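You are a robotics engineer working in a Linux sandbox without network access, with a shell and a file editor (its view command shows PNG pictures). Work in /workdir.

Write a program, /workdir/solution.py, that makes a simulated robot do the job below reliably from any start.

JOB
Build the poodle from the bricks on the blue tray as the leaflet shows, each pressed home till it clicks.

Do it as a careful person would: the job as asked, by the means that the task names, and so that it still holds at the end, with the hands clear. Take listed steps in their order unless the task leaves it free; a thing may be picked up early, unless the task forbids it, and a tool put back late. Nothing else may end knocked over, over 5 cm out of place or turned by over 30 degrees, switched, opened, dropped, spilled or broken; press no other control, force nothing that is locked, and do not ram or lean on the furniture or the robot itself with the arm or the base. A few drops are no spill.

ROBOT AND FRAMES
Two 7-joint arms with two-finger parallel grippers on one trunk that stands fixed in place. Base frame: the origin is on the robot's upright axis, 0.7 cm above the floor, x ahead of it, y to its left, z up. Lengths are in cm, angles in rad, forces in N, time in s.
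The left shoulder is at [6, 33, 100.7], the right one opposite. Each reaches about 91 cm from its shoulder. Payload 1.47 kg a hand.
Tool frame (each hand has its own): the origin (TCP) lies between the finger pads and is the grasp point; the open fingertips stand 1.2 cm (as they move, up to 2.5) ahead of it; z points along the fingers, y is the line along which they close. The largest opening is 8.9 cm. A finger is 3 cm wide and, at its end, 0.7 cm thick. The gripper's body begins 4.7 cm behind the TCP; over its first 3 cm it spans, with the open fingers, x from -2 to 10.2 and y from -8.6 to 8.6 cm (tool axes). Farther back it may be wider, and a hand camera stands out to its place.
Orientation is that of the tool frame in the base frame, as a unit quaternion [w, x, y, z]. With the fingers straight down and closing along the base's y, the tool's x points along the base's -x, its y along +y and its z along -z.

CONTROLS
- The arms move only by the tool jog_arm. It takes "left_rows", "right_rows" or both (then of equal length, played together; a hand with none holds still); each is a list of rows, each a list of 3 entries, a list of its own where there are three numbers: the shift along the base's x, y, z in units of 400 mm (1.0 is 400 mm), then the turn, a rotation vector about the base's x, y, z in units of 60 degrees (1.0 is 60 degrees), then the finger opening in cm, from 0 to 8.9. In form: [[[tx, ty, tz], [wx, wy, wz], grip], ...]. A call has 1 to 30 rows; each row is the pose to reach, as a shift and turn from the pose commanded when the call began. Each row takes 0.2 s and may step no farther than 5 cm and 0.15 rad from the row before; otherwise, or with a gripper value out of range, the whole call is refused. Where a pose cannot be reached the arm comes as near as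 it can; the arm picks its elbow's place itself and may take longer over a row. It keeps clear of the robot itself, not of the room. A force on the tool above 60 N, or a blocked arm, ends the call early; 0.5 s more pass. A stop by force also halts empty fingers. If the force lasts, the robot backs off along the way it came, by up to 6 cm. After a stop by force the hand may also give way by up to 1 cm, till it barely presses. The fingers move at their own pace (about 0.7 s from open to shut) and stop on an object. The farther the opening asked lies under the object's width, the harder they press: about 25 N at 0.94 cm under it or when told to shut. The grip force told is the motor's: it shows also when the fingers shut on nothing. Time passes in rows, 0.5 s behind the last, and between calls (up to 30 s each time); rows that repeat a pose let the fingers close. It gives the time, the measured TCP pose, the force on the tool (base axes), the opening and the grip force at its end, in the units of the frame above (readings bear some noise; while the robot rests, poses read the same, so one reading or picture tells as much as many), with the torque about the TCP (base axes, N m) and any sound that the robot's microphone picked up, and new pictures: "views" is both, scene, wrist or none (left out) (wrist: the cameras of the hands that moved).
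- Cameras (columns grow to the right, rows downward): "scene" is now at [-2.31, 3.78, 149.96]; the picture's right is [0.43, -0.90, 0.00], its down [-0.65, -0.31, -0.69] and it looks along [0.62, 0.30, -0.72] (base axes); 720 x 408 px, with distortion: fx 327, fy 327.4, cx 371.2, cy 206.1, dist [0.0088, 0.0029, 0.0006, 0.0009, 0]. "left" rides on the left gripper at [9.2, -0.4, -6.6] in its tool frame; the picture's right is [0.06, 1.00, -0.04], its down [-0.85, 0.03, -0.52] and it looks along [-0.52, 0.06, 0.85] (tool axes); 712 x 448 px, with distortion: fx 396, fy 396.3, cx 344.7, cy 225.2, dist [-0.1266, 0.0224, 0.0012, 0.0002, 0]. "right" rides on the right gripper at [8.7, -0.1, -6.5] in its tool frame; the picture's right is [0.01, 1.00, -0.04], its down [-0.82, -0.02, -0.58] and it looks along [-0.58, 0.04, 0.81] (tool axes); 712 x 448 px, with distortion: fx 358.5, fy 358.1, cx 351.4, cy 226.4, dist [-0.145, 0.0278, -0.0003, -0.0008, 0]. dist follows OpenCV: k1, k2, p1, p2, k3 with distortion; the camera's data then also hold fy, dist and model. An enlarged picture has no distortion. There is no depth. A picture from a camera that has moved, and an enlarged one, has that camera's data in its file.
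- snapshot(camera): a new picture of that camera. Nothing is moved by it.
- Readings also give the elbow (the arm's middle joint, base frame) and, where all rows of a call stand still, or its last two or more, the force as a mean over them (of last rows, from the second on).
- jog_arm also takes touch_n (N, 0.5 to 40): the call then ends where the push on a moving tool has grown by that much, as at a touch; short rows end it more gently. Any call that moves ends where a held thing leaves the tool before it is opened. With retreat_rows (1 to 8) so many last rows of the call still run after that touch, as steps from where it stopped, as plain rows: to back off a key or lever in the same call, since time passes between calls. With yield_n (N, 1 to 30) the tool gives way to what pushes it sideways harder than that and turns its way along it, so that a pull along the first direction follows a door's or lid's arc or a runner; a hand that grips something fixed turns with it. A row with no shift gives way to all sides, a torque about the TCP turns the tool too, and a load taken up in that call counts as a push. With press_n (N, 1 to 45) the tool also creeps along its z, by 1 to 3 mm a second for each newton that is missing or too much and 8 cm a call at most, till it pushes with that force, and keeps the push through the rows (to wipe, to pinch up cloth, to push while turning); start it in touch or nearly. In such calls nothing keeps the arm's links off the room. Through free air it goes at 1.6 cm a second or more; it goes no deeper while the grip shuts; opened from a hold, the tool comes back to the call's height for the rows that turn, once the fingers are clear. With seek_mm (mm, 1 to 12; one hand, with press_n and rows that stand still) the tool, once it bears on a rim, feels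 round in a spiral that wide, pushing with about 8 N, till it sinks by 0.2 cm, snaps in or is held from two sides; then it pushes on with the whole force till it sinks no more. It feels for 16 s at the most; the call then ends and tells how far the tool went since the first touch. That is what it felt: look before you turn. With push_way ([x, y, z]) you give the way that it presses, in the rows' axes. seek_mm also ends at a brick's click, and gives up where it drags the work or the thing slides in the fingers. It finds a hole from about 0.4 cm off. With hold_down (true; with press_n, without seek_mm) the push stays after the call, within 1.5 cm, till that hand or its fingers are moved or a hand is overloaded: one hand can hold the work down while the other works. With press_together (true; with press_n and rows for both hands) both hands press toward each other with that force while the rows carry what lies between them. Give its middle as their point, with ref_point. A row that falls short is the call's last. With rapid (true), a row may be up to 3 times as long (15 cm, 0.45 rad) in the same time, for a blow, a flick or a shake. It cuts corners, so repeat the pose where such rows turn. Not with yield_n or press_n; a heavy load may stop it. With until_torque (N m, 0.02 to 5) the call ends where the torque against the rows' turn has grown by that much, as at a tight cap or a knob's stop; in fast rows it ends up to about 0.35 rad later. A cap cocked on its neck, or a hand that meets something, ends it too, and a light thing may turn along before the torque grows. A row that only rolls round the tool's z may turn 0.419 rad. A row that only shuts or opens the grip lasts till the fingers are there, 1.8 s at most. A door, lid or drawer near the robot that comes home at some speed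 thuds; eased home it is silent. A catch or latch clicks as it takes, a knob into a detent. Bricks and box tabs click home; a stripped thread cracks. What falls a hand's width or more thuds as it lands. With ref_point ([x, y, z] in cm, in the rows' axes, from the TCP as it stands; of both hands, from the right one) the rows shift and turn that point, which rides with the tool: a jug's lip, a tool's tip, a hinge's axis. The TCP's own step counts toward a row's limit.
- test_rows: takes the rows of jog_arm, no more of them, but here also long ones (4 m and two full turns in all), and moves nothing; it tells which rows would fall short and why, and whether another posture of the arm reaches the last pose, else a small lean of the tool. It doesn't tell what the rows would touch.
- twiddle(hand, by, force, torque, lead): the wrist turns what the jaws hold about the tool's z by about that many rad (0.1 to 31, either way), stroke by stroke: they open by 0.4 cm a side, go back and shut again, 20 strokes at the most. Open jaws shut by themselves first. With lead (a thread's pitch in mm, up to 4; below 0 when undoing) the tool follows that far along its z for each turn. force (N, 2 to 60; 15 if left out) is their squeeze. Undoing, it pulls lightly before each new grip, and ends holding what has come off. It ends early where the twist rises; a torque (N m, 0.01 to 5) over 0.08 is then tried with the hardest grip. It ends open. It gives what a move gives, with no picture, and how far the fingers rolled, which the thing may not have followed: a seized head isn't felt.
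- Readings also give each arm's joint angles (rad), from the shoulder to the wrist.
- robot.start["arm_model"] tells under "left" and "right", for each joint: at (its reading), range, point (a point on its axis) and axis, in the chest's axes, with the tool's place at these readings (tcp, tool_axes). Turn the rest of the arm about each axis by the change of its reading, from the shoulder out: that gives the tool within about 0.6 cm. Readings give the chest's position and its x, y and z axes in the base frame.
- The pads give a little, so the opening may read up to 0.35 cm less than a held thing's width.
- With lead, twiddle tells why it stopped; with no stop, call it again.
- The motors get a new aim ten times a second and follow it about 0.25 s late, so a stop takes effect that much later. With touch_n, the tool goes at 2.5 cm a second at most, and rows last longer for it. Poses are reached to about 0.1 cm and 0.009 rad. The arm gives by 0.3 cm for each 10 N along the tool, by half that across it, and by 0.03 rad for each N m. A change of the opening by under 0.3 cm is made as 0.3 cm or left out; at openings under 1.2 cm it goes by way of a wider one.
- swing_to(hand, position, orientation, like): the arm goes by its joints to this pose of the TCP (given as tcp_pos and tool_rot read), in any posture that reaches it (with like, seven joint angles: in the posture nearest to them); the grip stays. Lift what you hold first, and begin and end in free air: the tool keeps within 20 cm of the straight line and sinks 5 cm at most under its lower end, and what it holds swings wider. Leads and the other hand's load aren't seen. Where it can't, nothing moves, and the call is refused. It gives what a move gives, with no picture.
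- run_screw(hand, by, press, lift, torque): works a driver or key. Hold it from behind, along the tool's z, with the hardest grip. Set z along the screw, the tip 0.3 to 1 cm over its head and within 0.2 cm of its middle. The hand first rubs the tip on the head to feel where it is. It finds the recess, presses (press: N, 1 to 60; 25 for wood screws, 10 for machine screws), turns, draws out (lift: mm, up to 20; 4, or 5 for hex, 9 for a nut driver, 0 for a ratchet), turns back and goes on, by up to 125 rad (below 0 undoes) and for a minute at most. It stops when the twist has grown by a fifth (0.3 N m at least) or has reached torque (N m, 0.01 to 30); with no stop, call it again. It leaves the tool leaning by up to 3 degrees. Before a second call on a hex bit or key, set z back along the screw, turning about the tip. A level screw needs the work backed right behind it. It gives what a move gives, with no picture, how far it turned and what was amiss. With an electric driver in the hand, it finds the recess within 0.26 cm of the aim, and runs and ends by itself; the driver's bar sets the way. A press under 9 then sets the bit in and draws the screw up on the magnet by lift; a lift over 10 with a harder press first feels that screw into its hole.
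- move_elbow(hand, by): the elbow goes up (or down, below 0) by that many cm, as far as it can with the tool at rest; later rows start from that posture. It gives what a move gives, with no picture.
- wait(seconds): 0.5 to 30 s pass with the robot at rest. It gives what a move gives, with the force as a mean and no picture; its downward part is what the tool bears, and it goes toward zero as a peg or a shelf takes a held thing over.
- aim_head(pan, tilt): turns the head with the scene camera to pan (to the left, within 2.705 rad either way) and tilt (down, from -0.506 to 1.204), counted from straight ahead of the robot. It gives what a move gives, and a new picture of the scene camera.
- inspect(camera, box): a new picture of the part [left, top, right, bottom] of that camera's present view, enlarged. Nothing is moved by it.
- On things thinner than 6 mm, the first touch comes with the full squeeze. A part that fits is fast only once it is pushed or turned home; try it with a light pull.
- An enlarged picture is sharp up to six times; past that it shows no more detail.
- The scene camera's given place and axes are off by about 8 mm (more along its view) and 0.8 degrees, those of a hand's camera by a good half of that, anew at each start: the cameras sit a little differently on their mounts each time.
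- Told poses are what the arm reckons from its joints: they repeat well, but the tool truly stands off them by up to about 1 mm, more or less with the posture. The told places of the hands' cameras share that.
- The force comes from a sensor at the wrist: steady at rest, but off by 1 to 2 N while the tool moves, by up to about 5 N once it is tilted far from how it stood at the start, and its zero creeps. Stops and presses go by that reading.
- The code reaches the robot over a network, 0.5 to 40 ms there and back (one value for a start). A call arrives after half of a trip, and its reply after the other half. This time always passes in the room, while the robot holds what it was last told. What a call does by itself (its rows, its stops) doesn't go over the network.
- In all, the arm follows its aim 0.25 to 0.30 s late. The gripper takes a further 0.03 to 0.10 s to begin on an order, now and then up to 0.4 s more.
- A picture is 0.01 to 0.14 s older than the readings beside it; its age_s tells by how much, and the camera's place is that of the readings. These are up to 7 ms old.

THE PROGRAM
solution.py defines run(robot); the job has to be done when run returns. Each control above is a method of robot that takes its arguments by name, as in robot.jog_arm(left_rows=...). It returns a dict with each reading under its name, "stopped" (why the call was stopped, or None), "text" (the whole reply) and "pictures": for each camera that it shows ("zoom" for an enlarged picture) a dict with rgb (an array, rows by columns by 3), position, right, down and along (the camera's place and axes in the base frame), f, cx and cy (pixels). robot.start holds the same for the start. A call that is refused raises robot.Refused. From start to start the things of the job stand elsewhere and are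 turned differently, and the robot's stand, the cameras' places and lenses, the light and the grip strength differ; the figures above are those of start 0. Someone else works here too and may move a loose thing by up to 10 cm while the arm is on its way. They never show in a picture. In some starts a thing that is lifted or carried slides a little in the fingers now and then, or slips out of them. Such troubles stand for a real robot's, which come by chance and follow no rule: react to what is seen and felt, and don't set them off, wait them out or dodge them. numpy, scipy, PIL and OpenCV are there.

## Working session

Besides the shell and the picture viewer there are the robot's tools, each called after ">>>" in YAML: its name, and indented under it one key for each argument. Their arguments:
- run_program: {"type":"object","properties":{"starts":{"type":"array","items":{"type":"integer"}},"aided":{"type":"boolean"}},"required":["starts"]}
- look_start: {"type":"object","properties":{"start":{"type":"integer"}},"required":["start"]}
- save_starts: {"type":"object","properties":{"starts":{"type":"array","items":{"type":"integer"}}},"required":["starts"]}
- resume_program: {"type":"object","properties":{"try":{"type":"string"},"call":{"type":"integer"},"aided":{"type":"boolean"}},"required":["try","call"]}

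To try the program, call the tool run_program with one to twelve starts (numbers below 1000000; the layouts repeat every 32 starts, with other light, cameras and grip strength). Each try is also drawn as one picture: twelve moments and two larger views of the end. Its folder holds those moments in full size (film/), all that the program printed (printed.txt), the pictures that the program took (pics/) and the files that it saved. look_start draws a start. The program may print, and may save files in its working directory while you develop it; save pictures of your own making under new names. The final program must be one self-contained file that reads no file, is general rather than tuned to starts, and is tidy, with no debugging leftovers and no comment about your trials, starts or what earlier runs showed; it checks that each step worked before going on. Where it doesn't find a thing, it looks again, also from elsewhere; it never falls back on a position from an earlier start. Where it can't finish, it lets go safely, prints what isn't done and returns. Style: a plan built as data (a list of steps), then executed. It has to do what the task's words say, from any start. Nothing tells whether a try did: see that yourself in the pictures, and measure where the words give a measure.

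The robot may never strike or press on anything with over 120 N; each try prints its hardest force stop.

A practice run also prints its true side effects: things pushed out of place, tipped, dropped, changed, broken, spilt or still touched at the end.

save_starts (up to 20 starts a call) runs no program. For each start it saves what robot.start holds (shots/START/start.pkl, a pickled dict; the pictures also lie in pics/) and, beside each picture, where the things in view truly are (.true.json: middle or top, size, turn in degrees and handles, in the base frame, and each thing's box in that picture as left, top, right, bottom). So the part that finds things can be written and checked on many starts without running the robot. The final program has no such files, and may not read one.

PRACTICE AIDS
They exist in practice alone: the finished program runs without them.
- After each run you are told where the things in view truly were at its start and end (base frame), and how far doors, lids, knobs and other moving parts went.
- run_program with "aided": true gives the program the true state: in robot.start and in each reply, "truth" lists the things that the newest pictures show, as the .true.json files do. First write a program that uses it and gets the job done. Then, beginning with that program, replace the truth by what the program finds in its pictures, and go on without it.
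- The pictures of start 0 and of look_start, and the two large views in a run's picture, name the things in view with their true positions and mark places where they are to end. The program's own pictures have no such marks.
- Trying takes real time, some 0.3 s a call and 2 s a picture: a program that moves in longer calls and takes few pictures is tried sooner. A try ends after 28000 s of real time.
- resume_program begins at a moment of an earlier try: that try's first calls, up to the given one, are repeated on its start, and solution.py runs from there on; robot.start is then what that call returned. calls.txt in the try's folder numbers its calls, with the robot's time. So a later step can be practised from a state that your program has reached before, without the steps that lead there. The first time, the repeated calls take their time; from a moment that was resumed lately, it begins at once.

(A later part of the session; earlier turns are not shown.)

>>> run_program:
  starts: [2,3,5,39,41]
  aided: true

```text
start 2: the program ran to its end; ended at 3 s after 3 calls; force stops 0; side effects: none; picture: runs/005_start2/film.png
truly, at the start (base frame, cm): white round brick middle [51.1, 42.1, 91.6], turned -107.0 degrees; white round brick middle [44.1, 5.7, 91.6], turned 147.0 degrees; pink two-by-two brick middle [60.4, 12.3, 91.6], turned -36.0 degrees; pink two-by-two brick middle [50.2, 6.2, 91.6], turned 101.0 degrees; pink two-by-six brick middle [60.9, 21.7, 91.6], turned 53.0 degrees; white two-by-three brick middle [55.9, 35.2, 91.6], turned -148.0 degrees; white round brick middle [43.1, 42.9, 91.6], turned 55.0 degrees; teal two-by-two building plate middle [58.3, 4.6, 90.9], turned -13.0 degrees; pink two-by-three brick middle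 [59.2, 43.6, 91.6], turned 177.0 degrees; black one-by-two building tile middle [35.2, 42.9, 90.7], turned 90.0 degrees; white round brick middle [36.6, 4.9, 91.6], turned -70.0 degrees; red ring middle [49.7, -14.3, 100.7], turned -114.0 degrees; green base plate middle [40.8, 22.6, 90.9], turned -88.0 degrees; orange ring middle [49.7, -14.3, 98.6], turned -114.0 degrees; yellow ring middle [49.7, -14.3, 96.5], turned -114.0 degrees; green ring middle [49.7, -14.3, 94.4], turned -114.0 degrees
truly, at the end (base frame, cm): white round brick middle [44.1, 5.7, 91.6], turned 147.0 degrees; pink two-by-two brick middle [60.4, 12.3, 91.6], turned -36.0 degrees; pink two-by-two brick middle [50.2, 6.2, 91.6], turned 101.0 degrees; pink two-by-six brick middle [60.9, 21.7, 91.6], turned 53.0 degrees; white two-by-three brick middle [55.9, 35.2, 91.6], turned -148.0 degrees; teal two-by-two building plate middle [58.3, 4.6, 90.9], turned -13.0 degrees; pink two-by-three brick middle [59.2, 43.6, 91.6], turned 177.0 degrees; white round brick middle [36.6, 4.9, 91.6], turned -70.0 degrees; blue play tray middle [48.8, 23.2, 90.6], turned -87.0 degrees; green base plate middle [40.8, 22.6, 90.9], turned -88.0 degrees; brick poodle leaflet middle [77.5, 27.9, 103.3], turned -86.0 degrees; red ring middle [49.7, -14.3, 100.7], turned -114.0 degrees; orange ring middle [49.7, -14.3, 98.6], turned -114.0 degrees; yellow ring middle [49.7, -14.3, 96.5], turned -114.0 degrees; green ring middle [49.7, -14.3, 94.4], turned -114.0 degrees; blue ring middle [49.7, -14.3, 92.3], turned -114.0 degrees
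truly, parts that move: top drawer slides from 0 (shut) to 400 (open) mm: 26.5 at the start, 26.5 to 26.5 on the way, 26.5 at the end

start 3: the program ran to its end; ended at 5 s after 3 calls; force stops 0; side effects: none; picture: runs/005_start3/film.png
truly, at the start (base frame, cm): white round brick middle [61.7, 34.6, 91.9], turned 13.0 degrees; white round brick middle [47.0, 1.2, 91.9], turned 65.0 degrees; pink two-by-two brick middle [61.1, 4.1, 91.9], turned -20.0 degrees; pink two-by-two brick middle [54.6, -1.7, 91.9], turned -61.0 degrees; pink two-by-six brick middle [64.4, 14.6, 91.9], turned 146.0 degrees; white two-by-three brick middle [67.6, 26.4, 91.9], turned 42.0 degrees; white round brick middle [56.2, 35.9, 91.9], turned 9.0 degrees; teal two-by-two building plate middle [63.5, -4.3, 91.3], turned 134.0 degrees; pink two-by-three brick middle [71.3, 33.3, 91.9], turned 122.0 degrees; black one-by-two building tile middle [47.8, 38.1, 91.1], turned -96.0 degrees; white round brick middle [40.8, 1.1, 91.9], turned 114.0 degrees; red ring middle [44.2, -18.5, 101.3], turned -159.0 degrees; orange ring middle [44.2, -18.5, 99.1], turned -159.0 degrees; green base plate middle [48.1, 17.1, 91.3], turned -102.0 degrees; yellow ring middle [44.2, -18.5, 97.0], turned -159.0 degrees; green ring middle [44.2, -18.5, 94.9], turned -159.0 degrees
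truly, at the end (base frame, cm): white round brick middle [61.7, 34.6, 91.9], turned 13.0 degrees; white round brick middle [47.0, 1.2, 91.9], turned 65.0 degrees; pink two-by-two brick middle [61.1, 4.1, 91.9], turned -20.0 degrees; pink two-by-two brick middle [54.6, -1.7, 91.9], turned -61.0 degrees; pink two-by-six brick middle [64.4, 14.6, 91.9], turned 146.0 degrees; white two-by-three brick middle [67.6, 26.4, 91.9], turned 42.0 degrees; white round brick middle [56.2, 35.9, 91.9], turned 9.0 degrees; teal two-by-two building plate middle [63.5, -4.3, 91.3], turned 134.0 degrees; pink two-by-three brick middle [71.3, 33.3, 91.9], turned 122.0 degrees; white round brick middle [40.8, 1.1, 91.9], turned 114.0 degrees; blue play tray middle [56.0, 15.7, 90.9], turned -102.0 degrees; green base plate middle [48.1, 17.1, 91.3], turned -102.0 degrees; red ring middle [44.2, -18.5, 101.3], turned -159.0 degrees; brick poodle leaflet middle [84.4, 11.6, 103.6], turned -100.0 degrees; orange ring middle [44.2, -18.5, 99.1], turned -159.0 degrees; yellow ring middle [44.2, -18.5, 97.0], turned -159.0 degrees

start 5: the program ran to its end; ended at 4 s after 3 calls; force stops 0; side effects: none; picture: runs/005_start5/film.png
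truly, at the start (base frame, cm): white round brick middle [61.2, 33.1, 91.0], turned 177.0 degrees; white round brick middle [48.3, -2.2, 91.0], turned 88.0 degrees; pink two-by-two brick middle [61.6, 2.1, 91.0], turned 45.0 degrees; pink two-by-two brick middle [54.9, -3.1, 91.0], turned -48.0 degrees; pink two-by-six brick middle [67.0, 12.5, 91.0], turned -174.0 degrees; white two-by-three brick middle [66.1, 23.7, 91.0], turned -148.0 degrees; white round brick middle [56.8, 35.3, 91.0], turned 136.0 degrees; teal two-by-two building plate middle [60.8, -3.8, 90.4], turned -141.0 degrees; pink two-by-three brick middle [66.8, 31.0, 91.0], turned 141.0 degrees; black one-by-two building tile middle [46.5, 36.7, 90.1], turned 102.0 degrees; white round brick middle [42.4, -2.0, 91.0], turned -45.0 degrees; toy box middle [61.1, -71.1, 104.0], turned -98.0 degrees; red ring middle [57.1, -21.9, 100.1], turned -140.0 degrees; green base plate middle [48.2, 15.1, 90.4], turned -99.0 degrees; orange ring middle [57.1, -21.9, 98.0], turned -140.0 degrees; yellow ring middle [57.1, -21.9, 95.9], turned -140.0 degrees
truly, at the end (base frame, cm): white round brick middle [48.3, -2.2, 91.0], turned 88.0 degrees; pink two-by-two brick middle [61.6, 2.1, 91.0], turned 45.0 degrees; pink two-by-two brick middle [54.9, -3.1, 91.0], turned -48.0 degrees; pink two-by-six brick middle [67.0, 12.5, 91.0], turned -174.0 degrees; white two-by-three brick middle [66.1, 23.7, 91.0], turned -148.0 degrees; teal two-by-two building plate middle [60.8, -3.8, 90.4], turned -141.0 degrees; pink two-by-three brick middle [66.8, 31.0, 91.0], turned 141.0 degrees; white round brick middle [42.4, -2.0, 91.0], turned -45.0 degrees; blue play tray middle [56.1, 14.1, 90.0], turned -98.0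 degrees; green base plate middle [48.2, 15.1, 90.4], turned -99.0 degrees; brick poodle leaflet middle [83.9, 8.5, 102.7], turned -98.0 degrees; red ring middle [57.1, -21.9, 100.1], turned -140.0 degrees; orange ring middle [57.1, -21.9, 98.0], turned -140.0 degrees; yellow ring middle [57.1, -21.9, 95.9], turned -140.0 degrees; green ring middle [57.1, -21.9, 93.8], turned -140.0 degrees; blue ring middle [57.1, -21.9, 91.7], turned -140.0 degrees

start 39: the program ran to its end; ended at 3 s after 3 calls; force stops 0; side effects: none; picture: runs/005_start39/film.png
truly, at the start (base frame, cm): white round brick middle [59.0, 51.5, 91.0], turned 144.0 degrees; white round brick middle [55.5, 11.0, 91.0], turned 46.0 degrees; pink two-by-two brick middle [70.0, 19.5, 91.0], turned -72.0 degrees; pink two-by-two brick middle [60.5, 15.1, 91.0], turned -176.0 degrees; pink two-by-six brick middle [68.5, 27.3, 91.0], turned -69.0 degrees; white two-by-three brick middle [68.4, 43.4, 91.0], turned -33.0 degrees; white round brick middle [53.1, 47.9, 91.0], turned -105.0 degrees; teal two-by-two building plate middle [68.2, 11.7, 90.4], turned 149.0 degrees; pink two-by-three brick middle [66.4, 52.1, 91.0], turned 5.0 degrees; black one-by-two building tile middle [45.7, 49.5, 90.2], turned -75.0 degrees; white round brick middle [48.3, 13.1, 91.0], turned 91.0 degrees; green base plate middle [50.8, 28.8, 90.4], turned -88.0 degrees; blue play tray middle [58.8, 29.3, 90.0], turned -88.0 degrees; red ring middle [64.6, -13.2, 100.3], turned -136.0 degrees
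truly, at the end (base frame, cm): white round brick middle [59.0, 51.5, 91.0], turned 144.0 degrees; white round brick middle [55.5, 11.0, 91.0], turned 46.0 degrees; pink two-by-two brick middle [70.0, 19.5, 91.0], turned -72.0 degrees; pink two-by-two brick middle [60.5, 15.1, 91.0], turned -176.0 degrees; pink two-by-six brick middle [68.5, 27.3, 91.0], turned -69.0 degrees; white two-by-three brick middle [68.4, 43.4, 91.0], turned -33.0 degrees; white round brick middle [53.1, 47.9, 91.0], turned -105.0 degrees; teal two-by-two building plate middle [68.2, 11.7, 90.4], turned 149.0 degrees; pink two-by-three brick middle [66.4, 52.1, 91.0], turned 5.0 degrees; black one-by-two building tile middle [45.7, 49.5, 90.2], turned -75.0 degrees; white round brick middle [48.3, 13.1, 91.0], turned 91.0 degrees; blue play tray middle [58.8, 29.3, 90.0], turned -88.0 degrees; green base plate middle [50.8, 28.8, 90.4], turned -88.0 degrees; brick poodle leaflet middle [88.0, 28.8, 102.7], turned -90.0 degrees; top drawer middle [61.3, 12.1, 76.0], slid to 0.0 (shut 0.0, open 40.0)
truly, parts that move: top drawer slides from 0 (shut) to 400 (open) mm: 0 at the start, 0 to 0 on the way, 0 at the end

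start 41: the program ran to its end; ended at 5 s after 3 calls; force stops 0; side effects: none; picture: runs/005_start41/film.png
truly, at the start (base frame, cm): white round brick middle [51.5, 57.8, 91.6], turned -149.0 degrees; white round brick middle [51.9, 19.5, 91.6], turned -110.0 degrees; pink two-by-two brick middle [64.7, 30.9, 91.6], turned 68.0 degrees; pink two-by-two brick middle [59.5, 20.9, 91.6], turned -81.0 degrees; pink two-by-six brick middle [61.2, 38.3, 91.6], turned 83.0 degrees; white two-by-three brick middle [58.4, 57.8, 91.6], turned 51.0 degrees; white round brick middle [46.2, 58.1, 91.6], turned 34.0 degrees; teal two-by-two building plate middle [64.4, 23.6, 90.9], turned 25.0 degrees; pink two-by-three brick middle [62.2, 51.4, 91.6], turned 108.0 degrees; black one-by-two building tile middle [37.0, 55.6, 90.7], turned 108.0 degrees; white round brick middle [44.8, 18.0, 91.6], turned -130.0 degrees; red ring middle [55.7, -1.2, 100.2], turned -69.0 degrees; orange ring middle [55.7, -1.2, 98.2], turned -69.0 degrees; green base plate middle [45.5, 35.5, 90.9], turned -80.0 degrees; yellow ring middle [55.7, -1.2, 96.2], turned -69.0 degrees; green ring middle [55.7, -1.2, 94.2], turned -69.0 degrees
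truly, at the end (base frame, cm): white round brick middle [51.5, 57.8, 91.6], turned -149.0 degrees; white round brick middle [51.9, 19.5, 91.6], turned -110.0 degrees; pink two-by-two brick middle [64.7, 30.9, 91.6], turned 68.0 degrees; pink two-by-two brick middle [59.5, 20.9, 91.6], turned -81.0 degrees; pink two-by-six brick middle [61.2, 38.3, 91.6], turned 83.0 degrees; white two-by-three brick middle [58.4, 57.8, 91.6], turned 51.0 degrees; white round brick middle [46.2, 58.1, 91.6], turned 34.0 degrees; teal two-by-two building plate middle [64.4, 23.6, 90.9], turned 25.0 degrees; pink two-by-three brick middle [62.2, 51.4, 91.6], turned 108.0 degrees; black one-by-two building tile middle [37.0, 55.6, 90.7], turned 108.0 degrees; white round brick middle [44.8, 18.0, 91.6], turned -130.0 degrees; blue play tray middle [53.4, 37.1, 90.6], turned -80.0 degrees; green base plate middle [45.5, 35.5, 90.9], turned -80.0 degrees; brick poodle leaflet middle [82.6, 42.2, 103.3], turned -80.0 degrees; red ring middle [55.7, -1.2, 100.2], turned -69.0 degrees; orange ring middle [55.7, -1.2, 98.2], turned -69.0 degrees
```

```bash
cd /workdir; python3 -c "
import cv2,glob,numpy as np
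f=sorted(glob.glob('runs/005_*/pics/*zoom.png'))+['runs/004_start1/pics/003_zoom.png'];print(f)
ims=[cv2.imread(x)[:448][::-1,::-1] for x in f]
ims=[cv2.resize(i[:,60:652],None,fx=1.4,fy=1.4) for i in ims]
cv2.imwrite('dev/a.png',np.vstack([np.hstack(ims[0:2]),np.hstack(ims[2:4]),np.hstack(ims[4:6])]))
"
```

```text
['runs/005_start2/pics/003_zoom.png', 'runs/005_start3/pics/003_zoom.png', 'runs/005_start39/pics/003_zoom.png', 'runs/005_start41/pics/004_zoom.png', 'runs/005_start5/pics/003_zoom.png', 'runs/004_start1/pics/003_zoom.png'][ WARN:0@0.079] global loadsave.cpp:275 findDecoder imread_('runs/004_start1/pics/003_zoom.png'): can't open/read file: check file path/integrity
Traceback (most recent call last):
  File "<string>", line 4, in <module>
    ims=[cv2.imread(x)[:448][::-1,::-1] for x in f]
         ~~~~~~~~~~~~~^^^^^^
TypeError: 'NoneType' object is not subscriptable
```

View /workdir/dev/a.png

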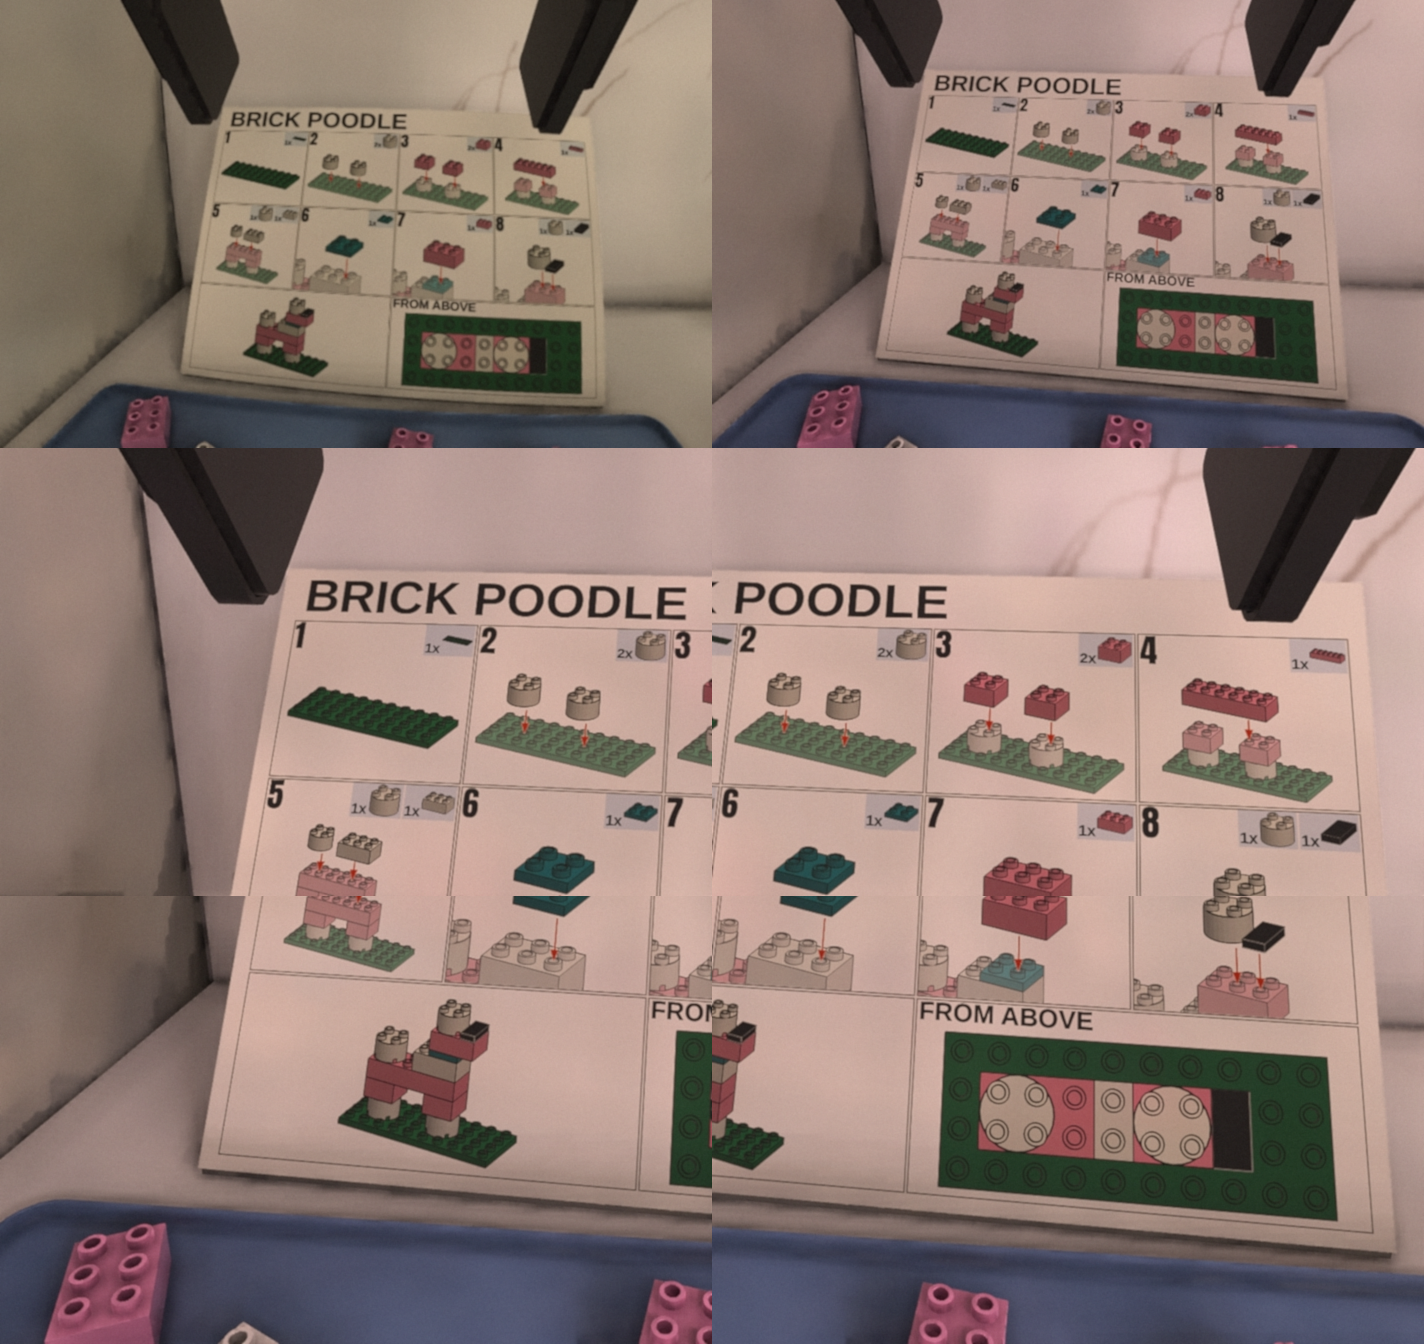

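```bash
cd /workdir; cat runs/005_start41/calls.txt | cut -c1-200; python3 -c "
import cv2,glob,numpy as np
f=sorted(glob.glob('runs/005_*/pics/*zoom.png'))+sorted(glob.glob('runs/004_start1/pics/*zoom.png'))[:1]
ims=[cv2.imread(x)[:448][::-1,::-1] for x in f]
ims=[i[:,90:622] for i in ims]
cv2.imwrite('dev/b.png',np.vstack([np.hstack(ims[0:3]),np.hstack(ims[3:6])]))
"
```

```text
1 2.6 s jog_arm
2 5.2 s jog_arm
3 5.3 s inspect
```

View /workdir/dev/b.png

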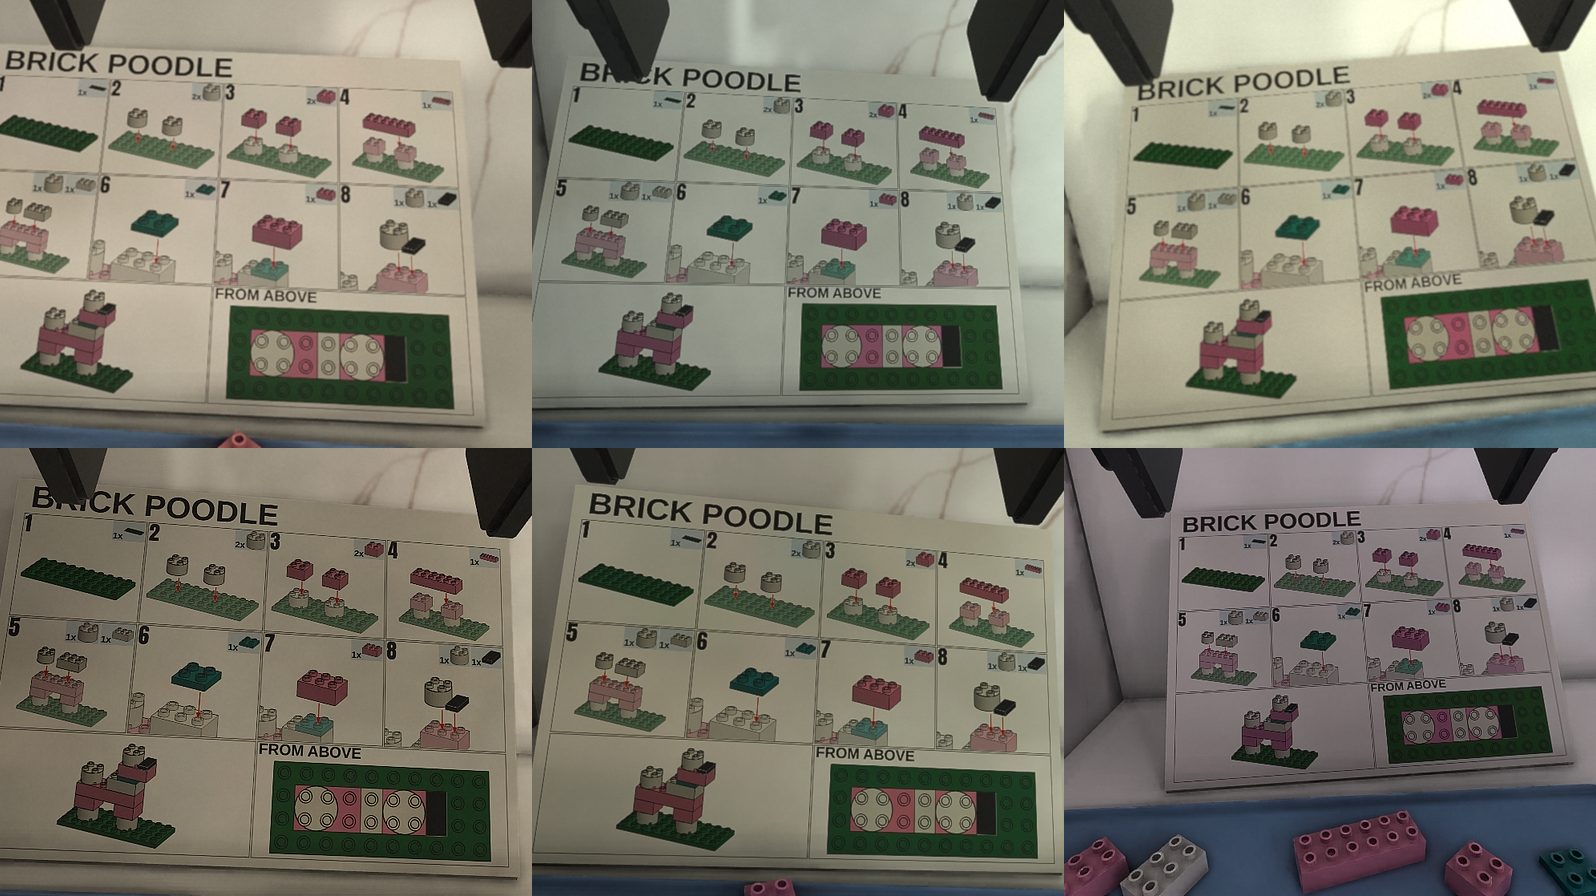

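```bash
cd /workdir
cat > dev/stats.py <<'E'
import pickle,json,numpy as np
from collections import defaultdict
P=defaultdict(list)
for i in range(20):
    th={}
    for c in ['scene','left','right']:
        for t in json.load(open(f'shots/{i}/pics/000_{c}.true.json'))['things']:
            th[(t['name'],tuple(t['centre']))]=t
    br=[t for t in th.values() if ('brick' in t['name'] or 'building' in t['name']) and 'leaflet' not in t['name']]
    c=np.array([t['centre'][:2] for t in br])
    dl=np.linalg.norm(c-[6,33],axis=1); dr=np.linalg.norm(c-[6,-33],axis=1)
    D=np.linalg.norm(c[:,None]-c[None],axis=2)+np.eye(len(c))*99
    s=pickle.load(open(f'shots/{i}/start.pkl','rb')); p=s['pictures']['left']
    from scipy.spatial.transform import Rotation as Rot
    q=s['left_tool_rot'];R=Rot.from_quat([*q[1:],q[0]]).as_matrix()
    print(i,'maxL',np.sort(dl)[-3:].round(0),'max best',np.minimum(dl,dr).max().round(1),'minL',dl.min().round(0),'minsep',D.min().round(1),'cam',(R.T@(p['position']-s['left_tcp_pos'])).round(1),(R.T@p['along']).round(2), set(tuple(t['size']) for t in br if 'six' in t['name']))
    b=[t for t in th.values() if 'base' in t['name']]
    if b:
        a=np.radians(b[0]['yaw']);M=np.array([[np.cos(a),np.sin(a)],[-np.sin(a),np.cos(a)]])
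        for t in th.values():
            uv=M@(np.array(t['centre'][:2])-b[0]['centre'][:2])
            P[t['name']+('L' if uv[0]<0 and 'round' in t['name'] else '')].append(uv)
for k,v in P.items(): print(k,np.min(v,0).round(1),np.max(v,0).round(1))
E
python3 dev/stats.py
```

```text
0 maxL [58. 61. 63.] max best 62.9 minL 35.0 minsep 5.6 cam [ 9.3 -0.5 -6.6] [-0.52  0.06  0.85] {(9.6, 3.2, 2.3)}
1 maxL [57. 57. 60.] max best 60.1 minL 35.0 minsep 5.9 cam [ 9.1  0.4 -6.1] [-0.48 -0.03  0.88] {(9.6, 3.2, 2.3)}
2 maxL [56. 58. 60.] max best 59.5 minL 31.0 minsep 6.1 cam [ 8.9  0.1 -6. ] [-0.49  0.04  0.87] {(9.6, 3.2, 2.3)}
3 maxL [62. 65. 69.] max best 65.3 minL 42.0 minsep 5.7 cam [ 9.1 -0.4 -6.5] [-0.51 -0.05  0.86] {(9.6, 3.2, 2.3)}
4 maxL [68. 68. 68.] max best 67.7 minL 46.0 minsep 5.8 cam [ 8.8  0.6 -6.4] [-0.53  0.03  0.85] {(9.6, 3.2, 2.3)}
5 maxL [64. 64. 66.] max best 64.4 minL 41.0 minsep 4.9 cam [ 9.2  0.1 -6.2] [-0.44 -0.07  0.89] {(9.6, 3.2, 2.3)}
6 maxL [56. 57. 62.] max best 60.7 minL 33.0 minsep 4.9 cam [ 8.7 -0.4 -6.6] [-0.58 -0.03  0.82] {(9.6, 3.2, 2.3)}
7 maxL [63. 65. 66.] max best 65.7 minL 43.0 minsep 6.5 cam [ 9.  -0.1 -6.3] [-0.53 -0.03  0.85] {(9.6, 3.2, 2.3)}
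8 maxL [66. 69. 72.] max best 65.8 minL 44.0 minsep 6.0 cam [ 8.5  0.4 -6.3] [-0.57 -0.01  0.82] {(9.6, 3.2, 2.3)}
9 maxL [59. 59. 59.] max best 59.2 minL 38.0 minsep 5.3 cam [ 9.3  0.5 -6.6] [-0.48  0.05  0.88] {(9.6, 3.2, 2.3)}
10 maxL [52. 55. 62.] max best 61.6 minL 29.0 minsep 6.1 cam [ 9.5 -0.5 -6.4] [-0.56  0.03  0.83] {(9.6, 3.2, 2.3)}
11 maxL [58. 59. 59.] max best 59.4 minL 39.0 minsep 5.9 cam [ 9.4  0.  -6.3] [-0.53  0.    0.85] {(9.6, 3.2, 2.3)}
12 maxL [67. 68. 70.] max best 70.3 minL 47.0 minsep 5.2 cam [ 8.9  0.3 -6.6] [-0.46  0.06  0.89] {(9.6, 3.2, 2.3)}
13 maxL [53. 54. 58.] max best 57.8 minL 34.0 minsep 6.1 cam [ 8.8  0.4 -6.7] [-0.45  0.02  0.89] {(9.6, 3.2, 2.3)}
14 maxL [64. 65. 66.] max best 64.6 minL 44.0 minsep 5.2 cam [ 9.4 -0.  -6.2] [-0.45 -0.05  0.89] {(9.6, 3.2, 2.3)}
15 maxL [59. 62. 62.] max best 62.4 minL 35.0 minsep 5.8 cam [ 8.8  0.3 -6.1] [-0.52 -0.07  0.85] {(9.6, 3.2, 2.3)}
16 maxL [49. 50. 55.] max best 54.6 minL 32.0 minsep 5.7 cam [ 9.4 -0.6 -6.7] [-0.44  0.03  0.9 ] {(9.6, 3.2, 2.3)}
17 maxL [67. 67. 72.] max best 67.4 minL 45.0 minsep 5.3 cam [ 8.9  0.4 -6.2] [-0.56 -0.02  0.83] {(9.6, 3.2, 2.3)}
18 maxL [57. 61. 65.] max best 64.5 minL 35.0 minsep 6.7 cam [ 8.6  0.5 -6.1] [-0.46  0.02  0.89] {(9.6, 3.2, 2.3)}
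19 maxL [67. 68. 71.] max best 71.3 minL 47.0 minsep 6.2 cam [ 8.7 -0.2 -6.1] [-0.53 -0.05  0.85] {(9.6, 3.2, 2.3)}
white round brickL [-23.1   1.5] [-18.4  12.4]
white round brick [15.6 -5.9] [18.4  4.8]
pink two-by-two brick [7.9 8.3] [17.6 19.2]
pink two-by-six brick [-3.3 15.6] [ 2.1 20.1]
white two-by-three brick [-21.5  15.5] [-9.2 19.9]
teal two-by-two building plate [14.3 15.4] [20.  19.5]
pink two-by-three brick [-22.8  15.9] [-10.7  19.5]
black one-by-two building tile [-21.4  -5.1] [-20.2  -4.1]
green base plate [0. 0.] [0. 0.]
blue play tray [-0.3  8. ] [-0.1  8.1]
red ring [33.9  3.6] [42.5 14.6]
orange ring [33.9  3.6] [42.4 14.6]
yellow ring [33.9  3.6] [42.4 14.6]
green ring [33.9  3.6] [40.9  9. ]
toy box [83. 26.] [83.2 26.5]
```

```bash
cd /workdir
cat > dev/lib0.py <<'E'
import numpy as np, cv2, pickle
from scipy.spatial.transform import Rotation as Rot
DOWN=np.diag([-1.,1.,-1.])
def q2R(q): return Rot.from_quat([q[1],q[2],q[3],q[0]]).as_matrix()
def Rz(a): return Rot.from_euler('z',a).as_matrix()
def ori(yaw,pitch=0): return Rz(yaw)@Rot.from_euler('y',pitch).as_matrix()@DOWN
LOG=[]
class Arm:
    def __init__(s,robot,side):
        s.r=robot; s.side=side; s.g=8.9; s.take(robot.start); s.yaw=0
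    def take(s,r):
        s.p=np.array(r[s.side+'_tcp_pos'],float); s.R=q2R(r[s.side+'_tool_rot']); s.last=r
    def go(s,p,R=None,g=None,rest=1,step=4,say=False,**kw):
        p=np.array(p,float); g=s.g if g is None else g
        d=p-s.p; w=np.zeros(3) if R is None else Rot.from_matrix(R@s.R.T).as_rotvec()
        n=int(max(1,np.ceil(np.linalg.norm(d)/step),np.ceil(np.linalg.norm(w)/0.14)))
        rows=[[list(d*k/n/40),list(w*k/n/(np.pi/3)),g] for k in list(range(1,n+1))+[n]*rest]
        r=s.r.jog_arm(**{s.side+'_rows':rows},**kw)
        s.g=g; s.take(r)
        if say or r['stopped']:
            print(kw,'aim',p.round(2),'|',' ; '.join(l.replace('left_','') for l in r['text'].split('\n') if not l.startswith(('right','chest','head','left_elbow','left_joint','left joints','left_tool'))))
        return r
def proj(p,X):
    d=np.array(X)-p['position']; x=d@p['right']/(d@p['along']); y=d@p['down']/(d@p['along'])
    k=p.get('dist',[0]*5); r2=x*x+y*y; s=1+k[0]*r2+k[1]*r2*r2
    return p['f']*x*s+p['cx'],p['f']*y*s+p['cy']
class Eye:
    def __init__(s,robot,arm):
        s.r=robot;s.a=arm;p=robot.start['pictures']['left'];s.p=p
        s.t=arm.R.T@(p['position']-arm.p); s.M=arm.R.T@np.c_[p['right'],p['down'],p['along']]
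    def zoom(s,X,size,tag):
        M=s.a.R@s.M; p=dict(s.p,position=s.a.p+s.a.R@s.t,right=M[:,0],down=M[:,1],along=M[:,2])
        u,v=proj(p,X); h=p['f']*size/2/np.linalg.norm(X-p['position'])
        r=s.r.inspect(camera='left',box=[float(max(0,u-h*1.58)),float(max(0,v-h)),float(min(712,u+h*1.58)),float(min(448,v+h))])
        log(tag,r,s.a,'zoom'); return r
def log(tag,r,arm,cam='left'):
    LOG.append(dict(tag=tag,pic=r['pictures'][cam],p=arm.p,R=arm.R,truth=r.get('truth'),q=arm.last['left_joint angles'],w=arm.last['left_gripper_width']))
def things(r):
    tr=r['truth']
    return tr['things'] if isinstance(tr,dict) else tr
E
cat dev/lib0.py > solution.py; cat >> solution.py <<'E'
def run(robot):
    try: main(robot)
    finally: pickle.dump(LOG,open('log.pkl','wb'))
def main(robot):
    L=Arm(robot,'left'); Rr=Arm(robot,'right'); E=Eye(robot,L)
    tr=things(robot.start)
    b=[t for t in tr if 'base' in t['name']][0]
    c=np.array(b['centre']); a=np.radians(b['yaw']+90); z0=b['foot_top_z'][0]; c[2]=z0
    U=Rz(a)@[0,-1,0]; V=Rz(a)@[1,0,0]; Z=np.array([0,0,1.])
    Rr.go([30,-35,122],DOWN)
    r=L.go(c+V*8+Z*34,ori(a,0.4),views='wrist'); log('survey',r,L)
    r=L.go(c+Z*8,ori(a-np.pi/2),views='wrist'); log('base',r,L)
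    E.zoom(c,14,'basez')
    for name,u,h,k in [('white round',-4.8,0.64,1),('pink two-by-two',-4.8,2.56,1)]:
        t=[t for t in tr if name in t['name']][k]
        p=np.array(t['centre']); p[2]=z0
        yaw=(np.radians(t['yaw'])+np.pi/4)%(np.pi/2)-np.pi/4-np.pi/2
        L.go(L.p+Z*8)
        r=L.go(p+Z*8,ori(yaw),g=5,views='wrist'); log('over',r,L)
        E.zoom(p+Z,6,'overz')
        L.go(p+Z*3.15,ori(yaw),say=True)
        L.go(L.p,g=0,say=True)
        r=L.go(p+Z*10,ori(yaw),say=True)
        q=c+U*u+Z*(h+3.15)
        L.go(q+Z*3,ori(a-np.pi/2))
        r=L.go(q+Z*1.2,ori(a-np.pi/2),say=True,views='wrist'); log('hover',r,L)
        E.zoom(q-Z*1.5,6,'hoverz')
        L.go(q-Z*0.2,step=0.1,touch_n=3,say=True)
        for f in (5,10,15,20,30,40):
            r=L.go(L.p,rest=4,press_n=f,say=True)
            if 'click' in r['text']: break
        E.zoom(q-Z*1.5,6,'pressz')
        L.go(L.p,g=5,say=True)
        r=L.go(L.p+Z*4,views='wrist');log('after',r,L)
        print([(t['name'],t['centre'],t['yaw'],t['foot_top_z']) for t in things(r) if np.linalg.norm(np.array(t['centre'])-c)<8])
E
```

```text
(no output)
```

>>> run_program:
  starts: [0]
  aided: true

```text
start 0: the program ran to its end; ended at 57 s after 42 calls; force stops 0; side effects: the hand isn't clear of poodle; picture: runs/006_start0/film.png
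truly, at the start (base frame, cm): white round brick middle [55.6, 46.9, 90.9], turned -125.0 degrees; white round brick middle [48.9, 8.8, 90.9], turned -25.0 degrees; pink two-by-two brick middle [64.2, 14.4, 90.9], turned 15.0 degrees; pink two-by-two brick middle [55.4, 12.4, 90.9], turned -133.0 degrees; pink two-by-six brick middle [61.5, 25.1, 90.9], turned 175.0 degrees; white two-by-three brick middle [59.7, 38.6, 90.9], turned -109.0 degrees; white round brick middle [46.3, 45.5, 90.9], turned -29.0 degrees; teal two-by-two building plate middle [64.1, 8.8, 90.2], turned 148.0 degrees; pink two-by-three brick middle [62.8, 46.3, 90.9], turned -149.0 degrees; black one-by-two building tile middle [39.0, 45.8, 90.0], turned -59.0 degrees; white round brick middle [41.8, 8.0, 90.9], turned -72.0 degrees; green base plate middle [45.0, 25.8, 90.2], turned -85.0 degrees; blue play tray middle [53.0, 26.7, 89.9], turned -85.0 degrees; red ring middle [61.6, -10.2, 100.2], turned -43.0 degrees; orange ring middle [61.6, -10.2, 98.1], turned -43.0 degrees
truly, at the end (base frame, cm): white round brick middle [45.1, 30.4, 91.7], turned 6.0 degrees; pink two-by-two brick middle [64.3, 14.4, 90.9], turned 15.0 degrees; pink two-by-two brick middle [45.1, 30.3, 94.1], turned -84.0 degrees; pink two-by-six brick middle [61.6, 25.1, 90.9], turned 175.0 degrees; white two-by-three brick middle [59.7, 38.6, 90.9], turned -109.0 degrees; teal two-by-two building plate middle [64.1, 8.8, 90.2], turned 148.0 degrees; white round brick middle [41.9, 8.0, 90.9], turned -72.0 degrees; green base plate middle [45.4, 26.0, 90.2], turned -85.0 degrees; blue play tray middle [53.0, 26.7, 89.9], turned -85.0 degrees; top drawer middle [52.3, 9.3, 75.8], slid to 4.05 (shut 0.0,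 open 40.0); brick poodle leaflet middle [81.8, 28.2, 102.6], turned -87.0 degrees; orange ring middle [61.6, -10.2, 98.1], turned -43.0 degrees; red ring middle [61.6, -10.2, 100.2], turned -43.0 degrees; yellow ring middle [61.6, -10.2, 95.9], turned -43.0 degrees; green ring middle [61.6, -10.2, 93.8], turned -43.0 degrees; blue ring middle [61.6, -10.2, 91.7], turned -43.0 degrees
truly, parts that move: top drawer slides from 0 (shut) to 400 (open) mm: 40.5 at the start, 40.5 to 40.5 on the way, 40.5 at the end
ment: [0.0, 0.05, 0.0] ; gripper_width: 3.16 ; grasp_force: 24.9
{} aim [55.4 12.4 99.7] | t: 39.8 ; tcp_pos: [55.38, 12.5, 99.72] ; wrist_force: [0.4, 0.1, 0.0] ; moment: [-0.01, 0.06, 0.01] ; gripper_width: 3.16 ; grasp_force: 24.8
{'views': 'wrist'} aim [44.58 30.58 96.61] | t: 42.7 ; tcp_pos: [44.56, 30.55, 96.65] ; wrist_force: [0.3, 0.0, 0.0] ; moment: [0.0, 0.05, 0.0] ; gripper_width: 3.16 ; grasp_force: 24.5
{'touch_n': 3} aim [44.58 30.58 95.21] | t: 44.7 ; tcp_pos: [44.65, 30.57, 96.28] ; wrist_force: [0.5, 0.1, 0.4] ; moment: [0.02, 0.04, 0.0] ; gripper_width: 3.16 ; grasp_force: 24.5 ; stopped in row 7 (left hand): the force on the tool changed by as much as was asked; the commanded pose now lies on the row's line, as far along as the tool got
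{'press_n': 5} aim [44.65 30.57 96.28] | t: 46.2 ; tcp_pos: [44.67, 30.57, 96.26] ; wrist_force: [0.0, 0.3, 5.7] ; mean force: [-0.07, 0.15, 4.69] ; moment: [0.05, 0.03, 0.0] ; gripper_width: 3.16 ; grasp_force: 24.8
{'press_n': 10} aim [44.67 30.57 96.26] | t: 47.8 ; tcp_pos: [44.68, 30.56, 96.26] ; wrist_force: [-1.9, 0.2, 9.8] ; mean force: [-1.59, 0.17, 9.16] ; moment: [0.07, 0.11, 0.01] ; gripper_width: 3.16 ; grasp_force: 25.3
{'press_n': 15} aim [44.68 30.56 96.26] | t: 49.3 ; tcp_pos: [44.69, 30.56, 96.26] ; wrist_force: [-3.1, -1.6, 13.9] ; mean force: [-3.24, -1.54, 14.21] ; moment: [0.06, 0.13, 0.02] ; gripper_width: 3.16 ; grasp_force: 24.9
{'press_n': 20} aim [44.69 30.56 96.26] | t: 50.9 ; tcp_pos: [44.76, 30.58, 96.25] ; wrist_force: [-4.8, -1.8, 19.6] ; mean force: [-4.77, -1.8, 19.06] ; moment: [0.07, 0.21, 0.03] ; gripper_width: 3.16 ; grasp_force: 25.2
{'press_n': 30} aim [44.76 30.58 96.25] | t: 52.4 ; tcp_pos: [44.95, 30.54, 96.21] ; wrist_force: [-4.1, -1.7, 28.4] ; mean force: [-6.02, -1.54, 28.02] ; moment: [0.08, 0.3, 0.03] ; gripper_width: 3.16 ; grasp_force: 25.2
{'press_n': 40} aim [44.95 30.54 96.21] | t: 53.9 ; tcp_pos: [44.97, 30.53, 96.21] ; wrist_force: [-8.9, -2.3, 38.8] ; mean force: [-8.97, -2.24, 38.58] ; moment: [0.16, 0.49, 0.04] ; gripper_width: 3.16 ; grasp_force: 24.9
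{} aim [44.97 30.53 96.21] | t: 56.1 ; tcp_pos: [45.04, 30.58, 96.25] ; wrist_force: [0.3, 0.1, -0.1] ; mean force: [0.23, -0.01, -0.01] ; moment: [-0.01, 0.05, -0.01] ; gripper_width: 4.97 ; grasp_force: 0.1
[('white round brick', [45.1, 30.4, 91.7], 6.0, [90.4, 93.1]), ('pink two-by-two brick', [45.1, 30.3, 94.1], -84.0, [92.7, 95.5]), ('green base plate', [45.4, 26.0, 90.2], -85.0, [89.7, 90.8])]
```

```bash
cd /workdir; head -13 runs/006_start0/printed.txt | cut -c1-230; python3 -c "
import cv2,pickle,numpy as np
L=pickle.load(open('runs/006_start0/log.pkl','rb'))
print([l['tag'] for l in L])
ims=[l['pic']['rgb'][:448,:,::-1] for l in L]
k=[0,2,4,5,6,7,10,12,13]
ims=[cv2.resize(ims[i],None,fx=0.85,fy=0.85) for i in k]
cv2.imwrite('dev/b.png',np.vstack([np.hstack(ims[i:i+3]) for i in (0,3,6)]))
"
```

```text
{} aim [48.9   8.8  92.85] | t: 11.4 ; tcp_pos: [48.94, 8.85, 92.84] ; wrist_force: [0.4, 0.3, 0.0] ; moment: [-0.05, 0.05, 0.0] ; gripper_width: 5.0 ; grasp_force: 0.1
{} aim [48.94  8.85 92.84] | t: 12.5 ; tcp_pos: [48.95, 8.84, 92.85] ; wrist_force: [0.3, 0.1, 0.1] ; mean force: [0.29, 0.18, 0.05] ; moment: [-0.03, 0.03, 0.0] ; gripper_width: 3.16 ; grasp_force: 24.9
{} aim [48.9  8.8 99.7] | t: 13.7 ; tcp_pos: [48.86, 8.83, 99.71] ; wrist_force: [0.3, 0.0, -0.1] ; moment: [0.01, 0.05, 0.0] ; gripper_width: 3.16 ; grasp_force: 24.9
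{'views': 'wrist'} aim [44.58 30.58 94.69] | t: 16.6 ; tcp_pos: [44.52, 30.53, 94.72] ; wrist_force: [-0.1, 0.0, 0.0] ; moment: [-0.01, 0.0, 0.0] ; gripper_width: 3.16 ; grasp_force: 25.1
{'touch_n': 3} aim [44.58 30.58 93.29] | t: 19.6 ; tcp_pos: [44.59, 30.53, 93.85] ; wrist_force: [0.2, -0.1, 0.4] ; moment: [0.0, 0.03, 0.0] ; gripper_width: 3.16 ; grasp_force: 25.0 ; stopped in row 12 (left hand): the force on t
{'press_n': 5} aim [44.59 30.53 93.85] | t: 21.1 ; tcp_pos: [44.68, 30.6, 93.87] ; wrist_force: [-0.6, -0.8, 4.1] ; mean force: [-0.96, -0.41, 4.57] ; moment: [0.02, 0.04, 0.01] ; gripper_width: 3.16 ; grasp_force: 24.9
{'press_n': 10} aim [44.68 30.6  93.87] | t: 22.6 ; tcp_pos: [44.69, 30.6, 93.86] ; wrist_force: [-2.7, 0.2, 10.2] ; mean force: [-2.43, 0.07, 9.47] ; moment: [0.03, 0.15, -0.01] ; gripper_width: 3.16 ; grasp_force: 24.9
{'press_n': 15} aim [44.69 30.6  93.86] | t: 24.2 ; tcp_pos: [44.73, 30.6, 93.86] ; wrist_force: [-4.1, 0.1, 14.3] ; mean force: [-4.19, 0.13, 14.39] ; moment: [0.05, 0.22, 0.0] ; gripper_width: 3.16 ; grasp_force: 25.3
{'press_n': 20} aim [44.73 30.6  93.86] | t: 25.7 ; tcp_pos: [44.78, 30.6, 93.86] ; wrist_force: [-4.6, -0.7, 20.0] ; mean force: [-4.85, -0.58, 19.31] ; moment: [0.02, 0.27, -0.03] ; gripper_width: 3.16 ; grasp_force: 25.0
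{'press_n': 30} aim [44.78 30.6  93.86] | t: 27.3 ; tcp_pos: [44.86, 30.59, 93.84] ; wrist_force: [-8.5, -1.0, 28.7] ; mean force: [-8.25, -1.02, 28.78] ; moment: [0.07, 0.42, -0.03] ; gripper_width: 3.16 ; grasp_force: 24.5
{'press_n': 40} aim [44.86 30.59 93.84] | t: 28.8 ; tcp_pos: [44.93, 30.59, 93.79] ; wrist_force: [-10.9, -0.3, 38.5] ; mean force: [-10.86, -0.74, 37.98] ; moment: [0.05, 0.56, -0.08] ; gripper_width: 3.16 ; grasp_force: 24.8
{} aim [44.93 30.59 93.79] | t: 30.5 ; tcp_pos: [45.04, 30.65, 93.7] ; wrist_force: [0.1, 0.1, 0.1] ; mean force: [0.17, 0.15, 0.23] ; moment: [-0.02, 0.03, -0.01] ; gripper_width: 5.05 ; grasp_force: 0.1
[('white round brick', [44.9, 30.4, 91.7], 6.0, [90.4, 93.1]), ('green base plate', [45.3, 26.0, 90.2], -85.0, [89.7, 90.8])]
['survey', 'base', 'basez', 'over', 'overz', 'hover', 'hoverz', 'pressz', 'after', 'over', 'overz', 'hover', 'hoverz', 'pressz', 'after']
```

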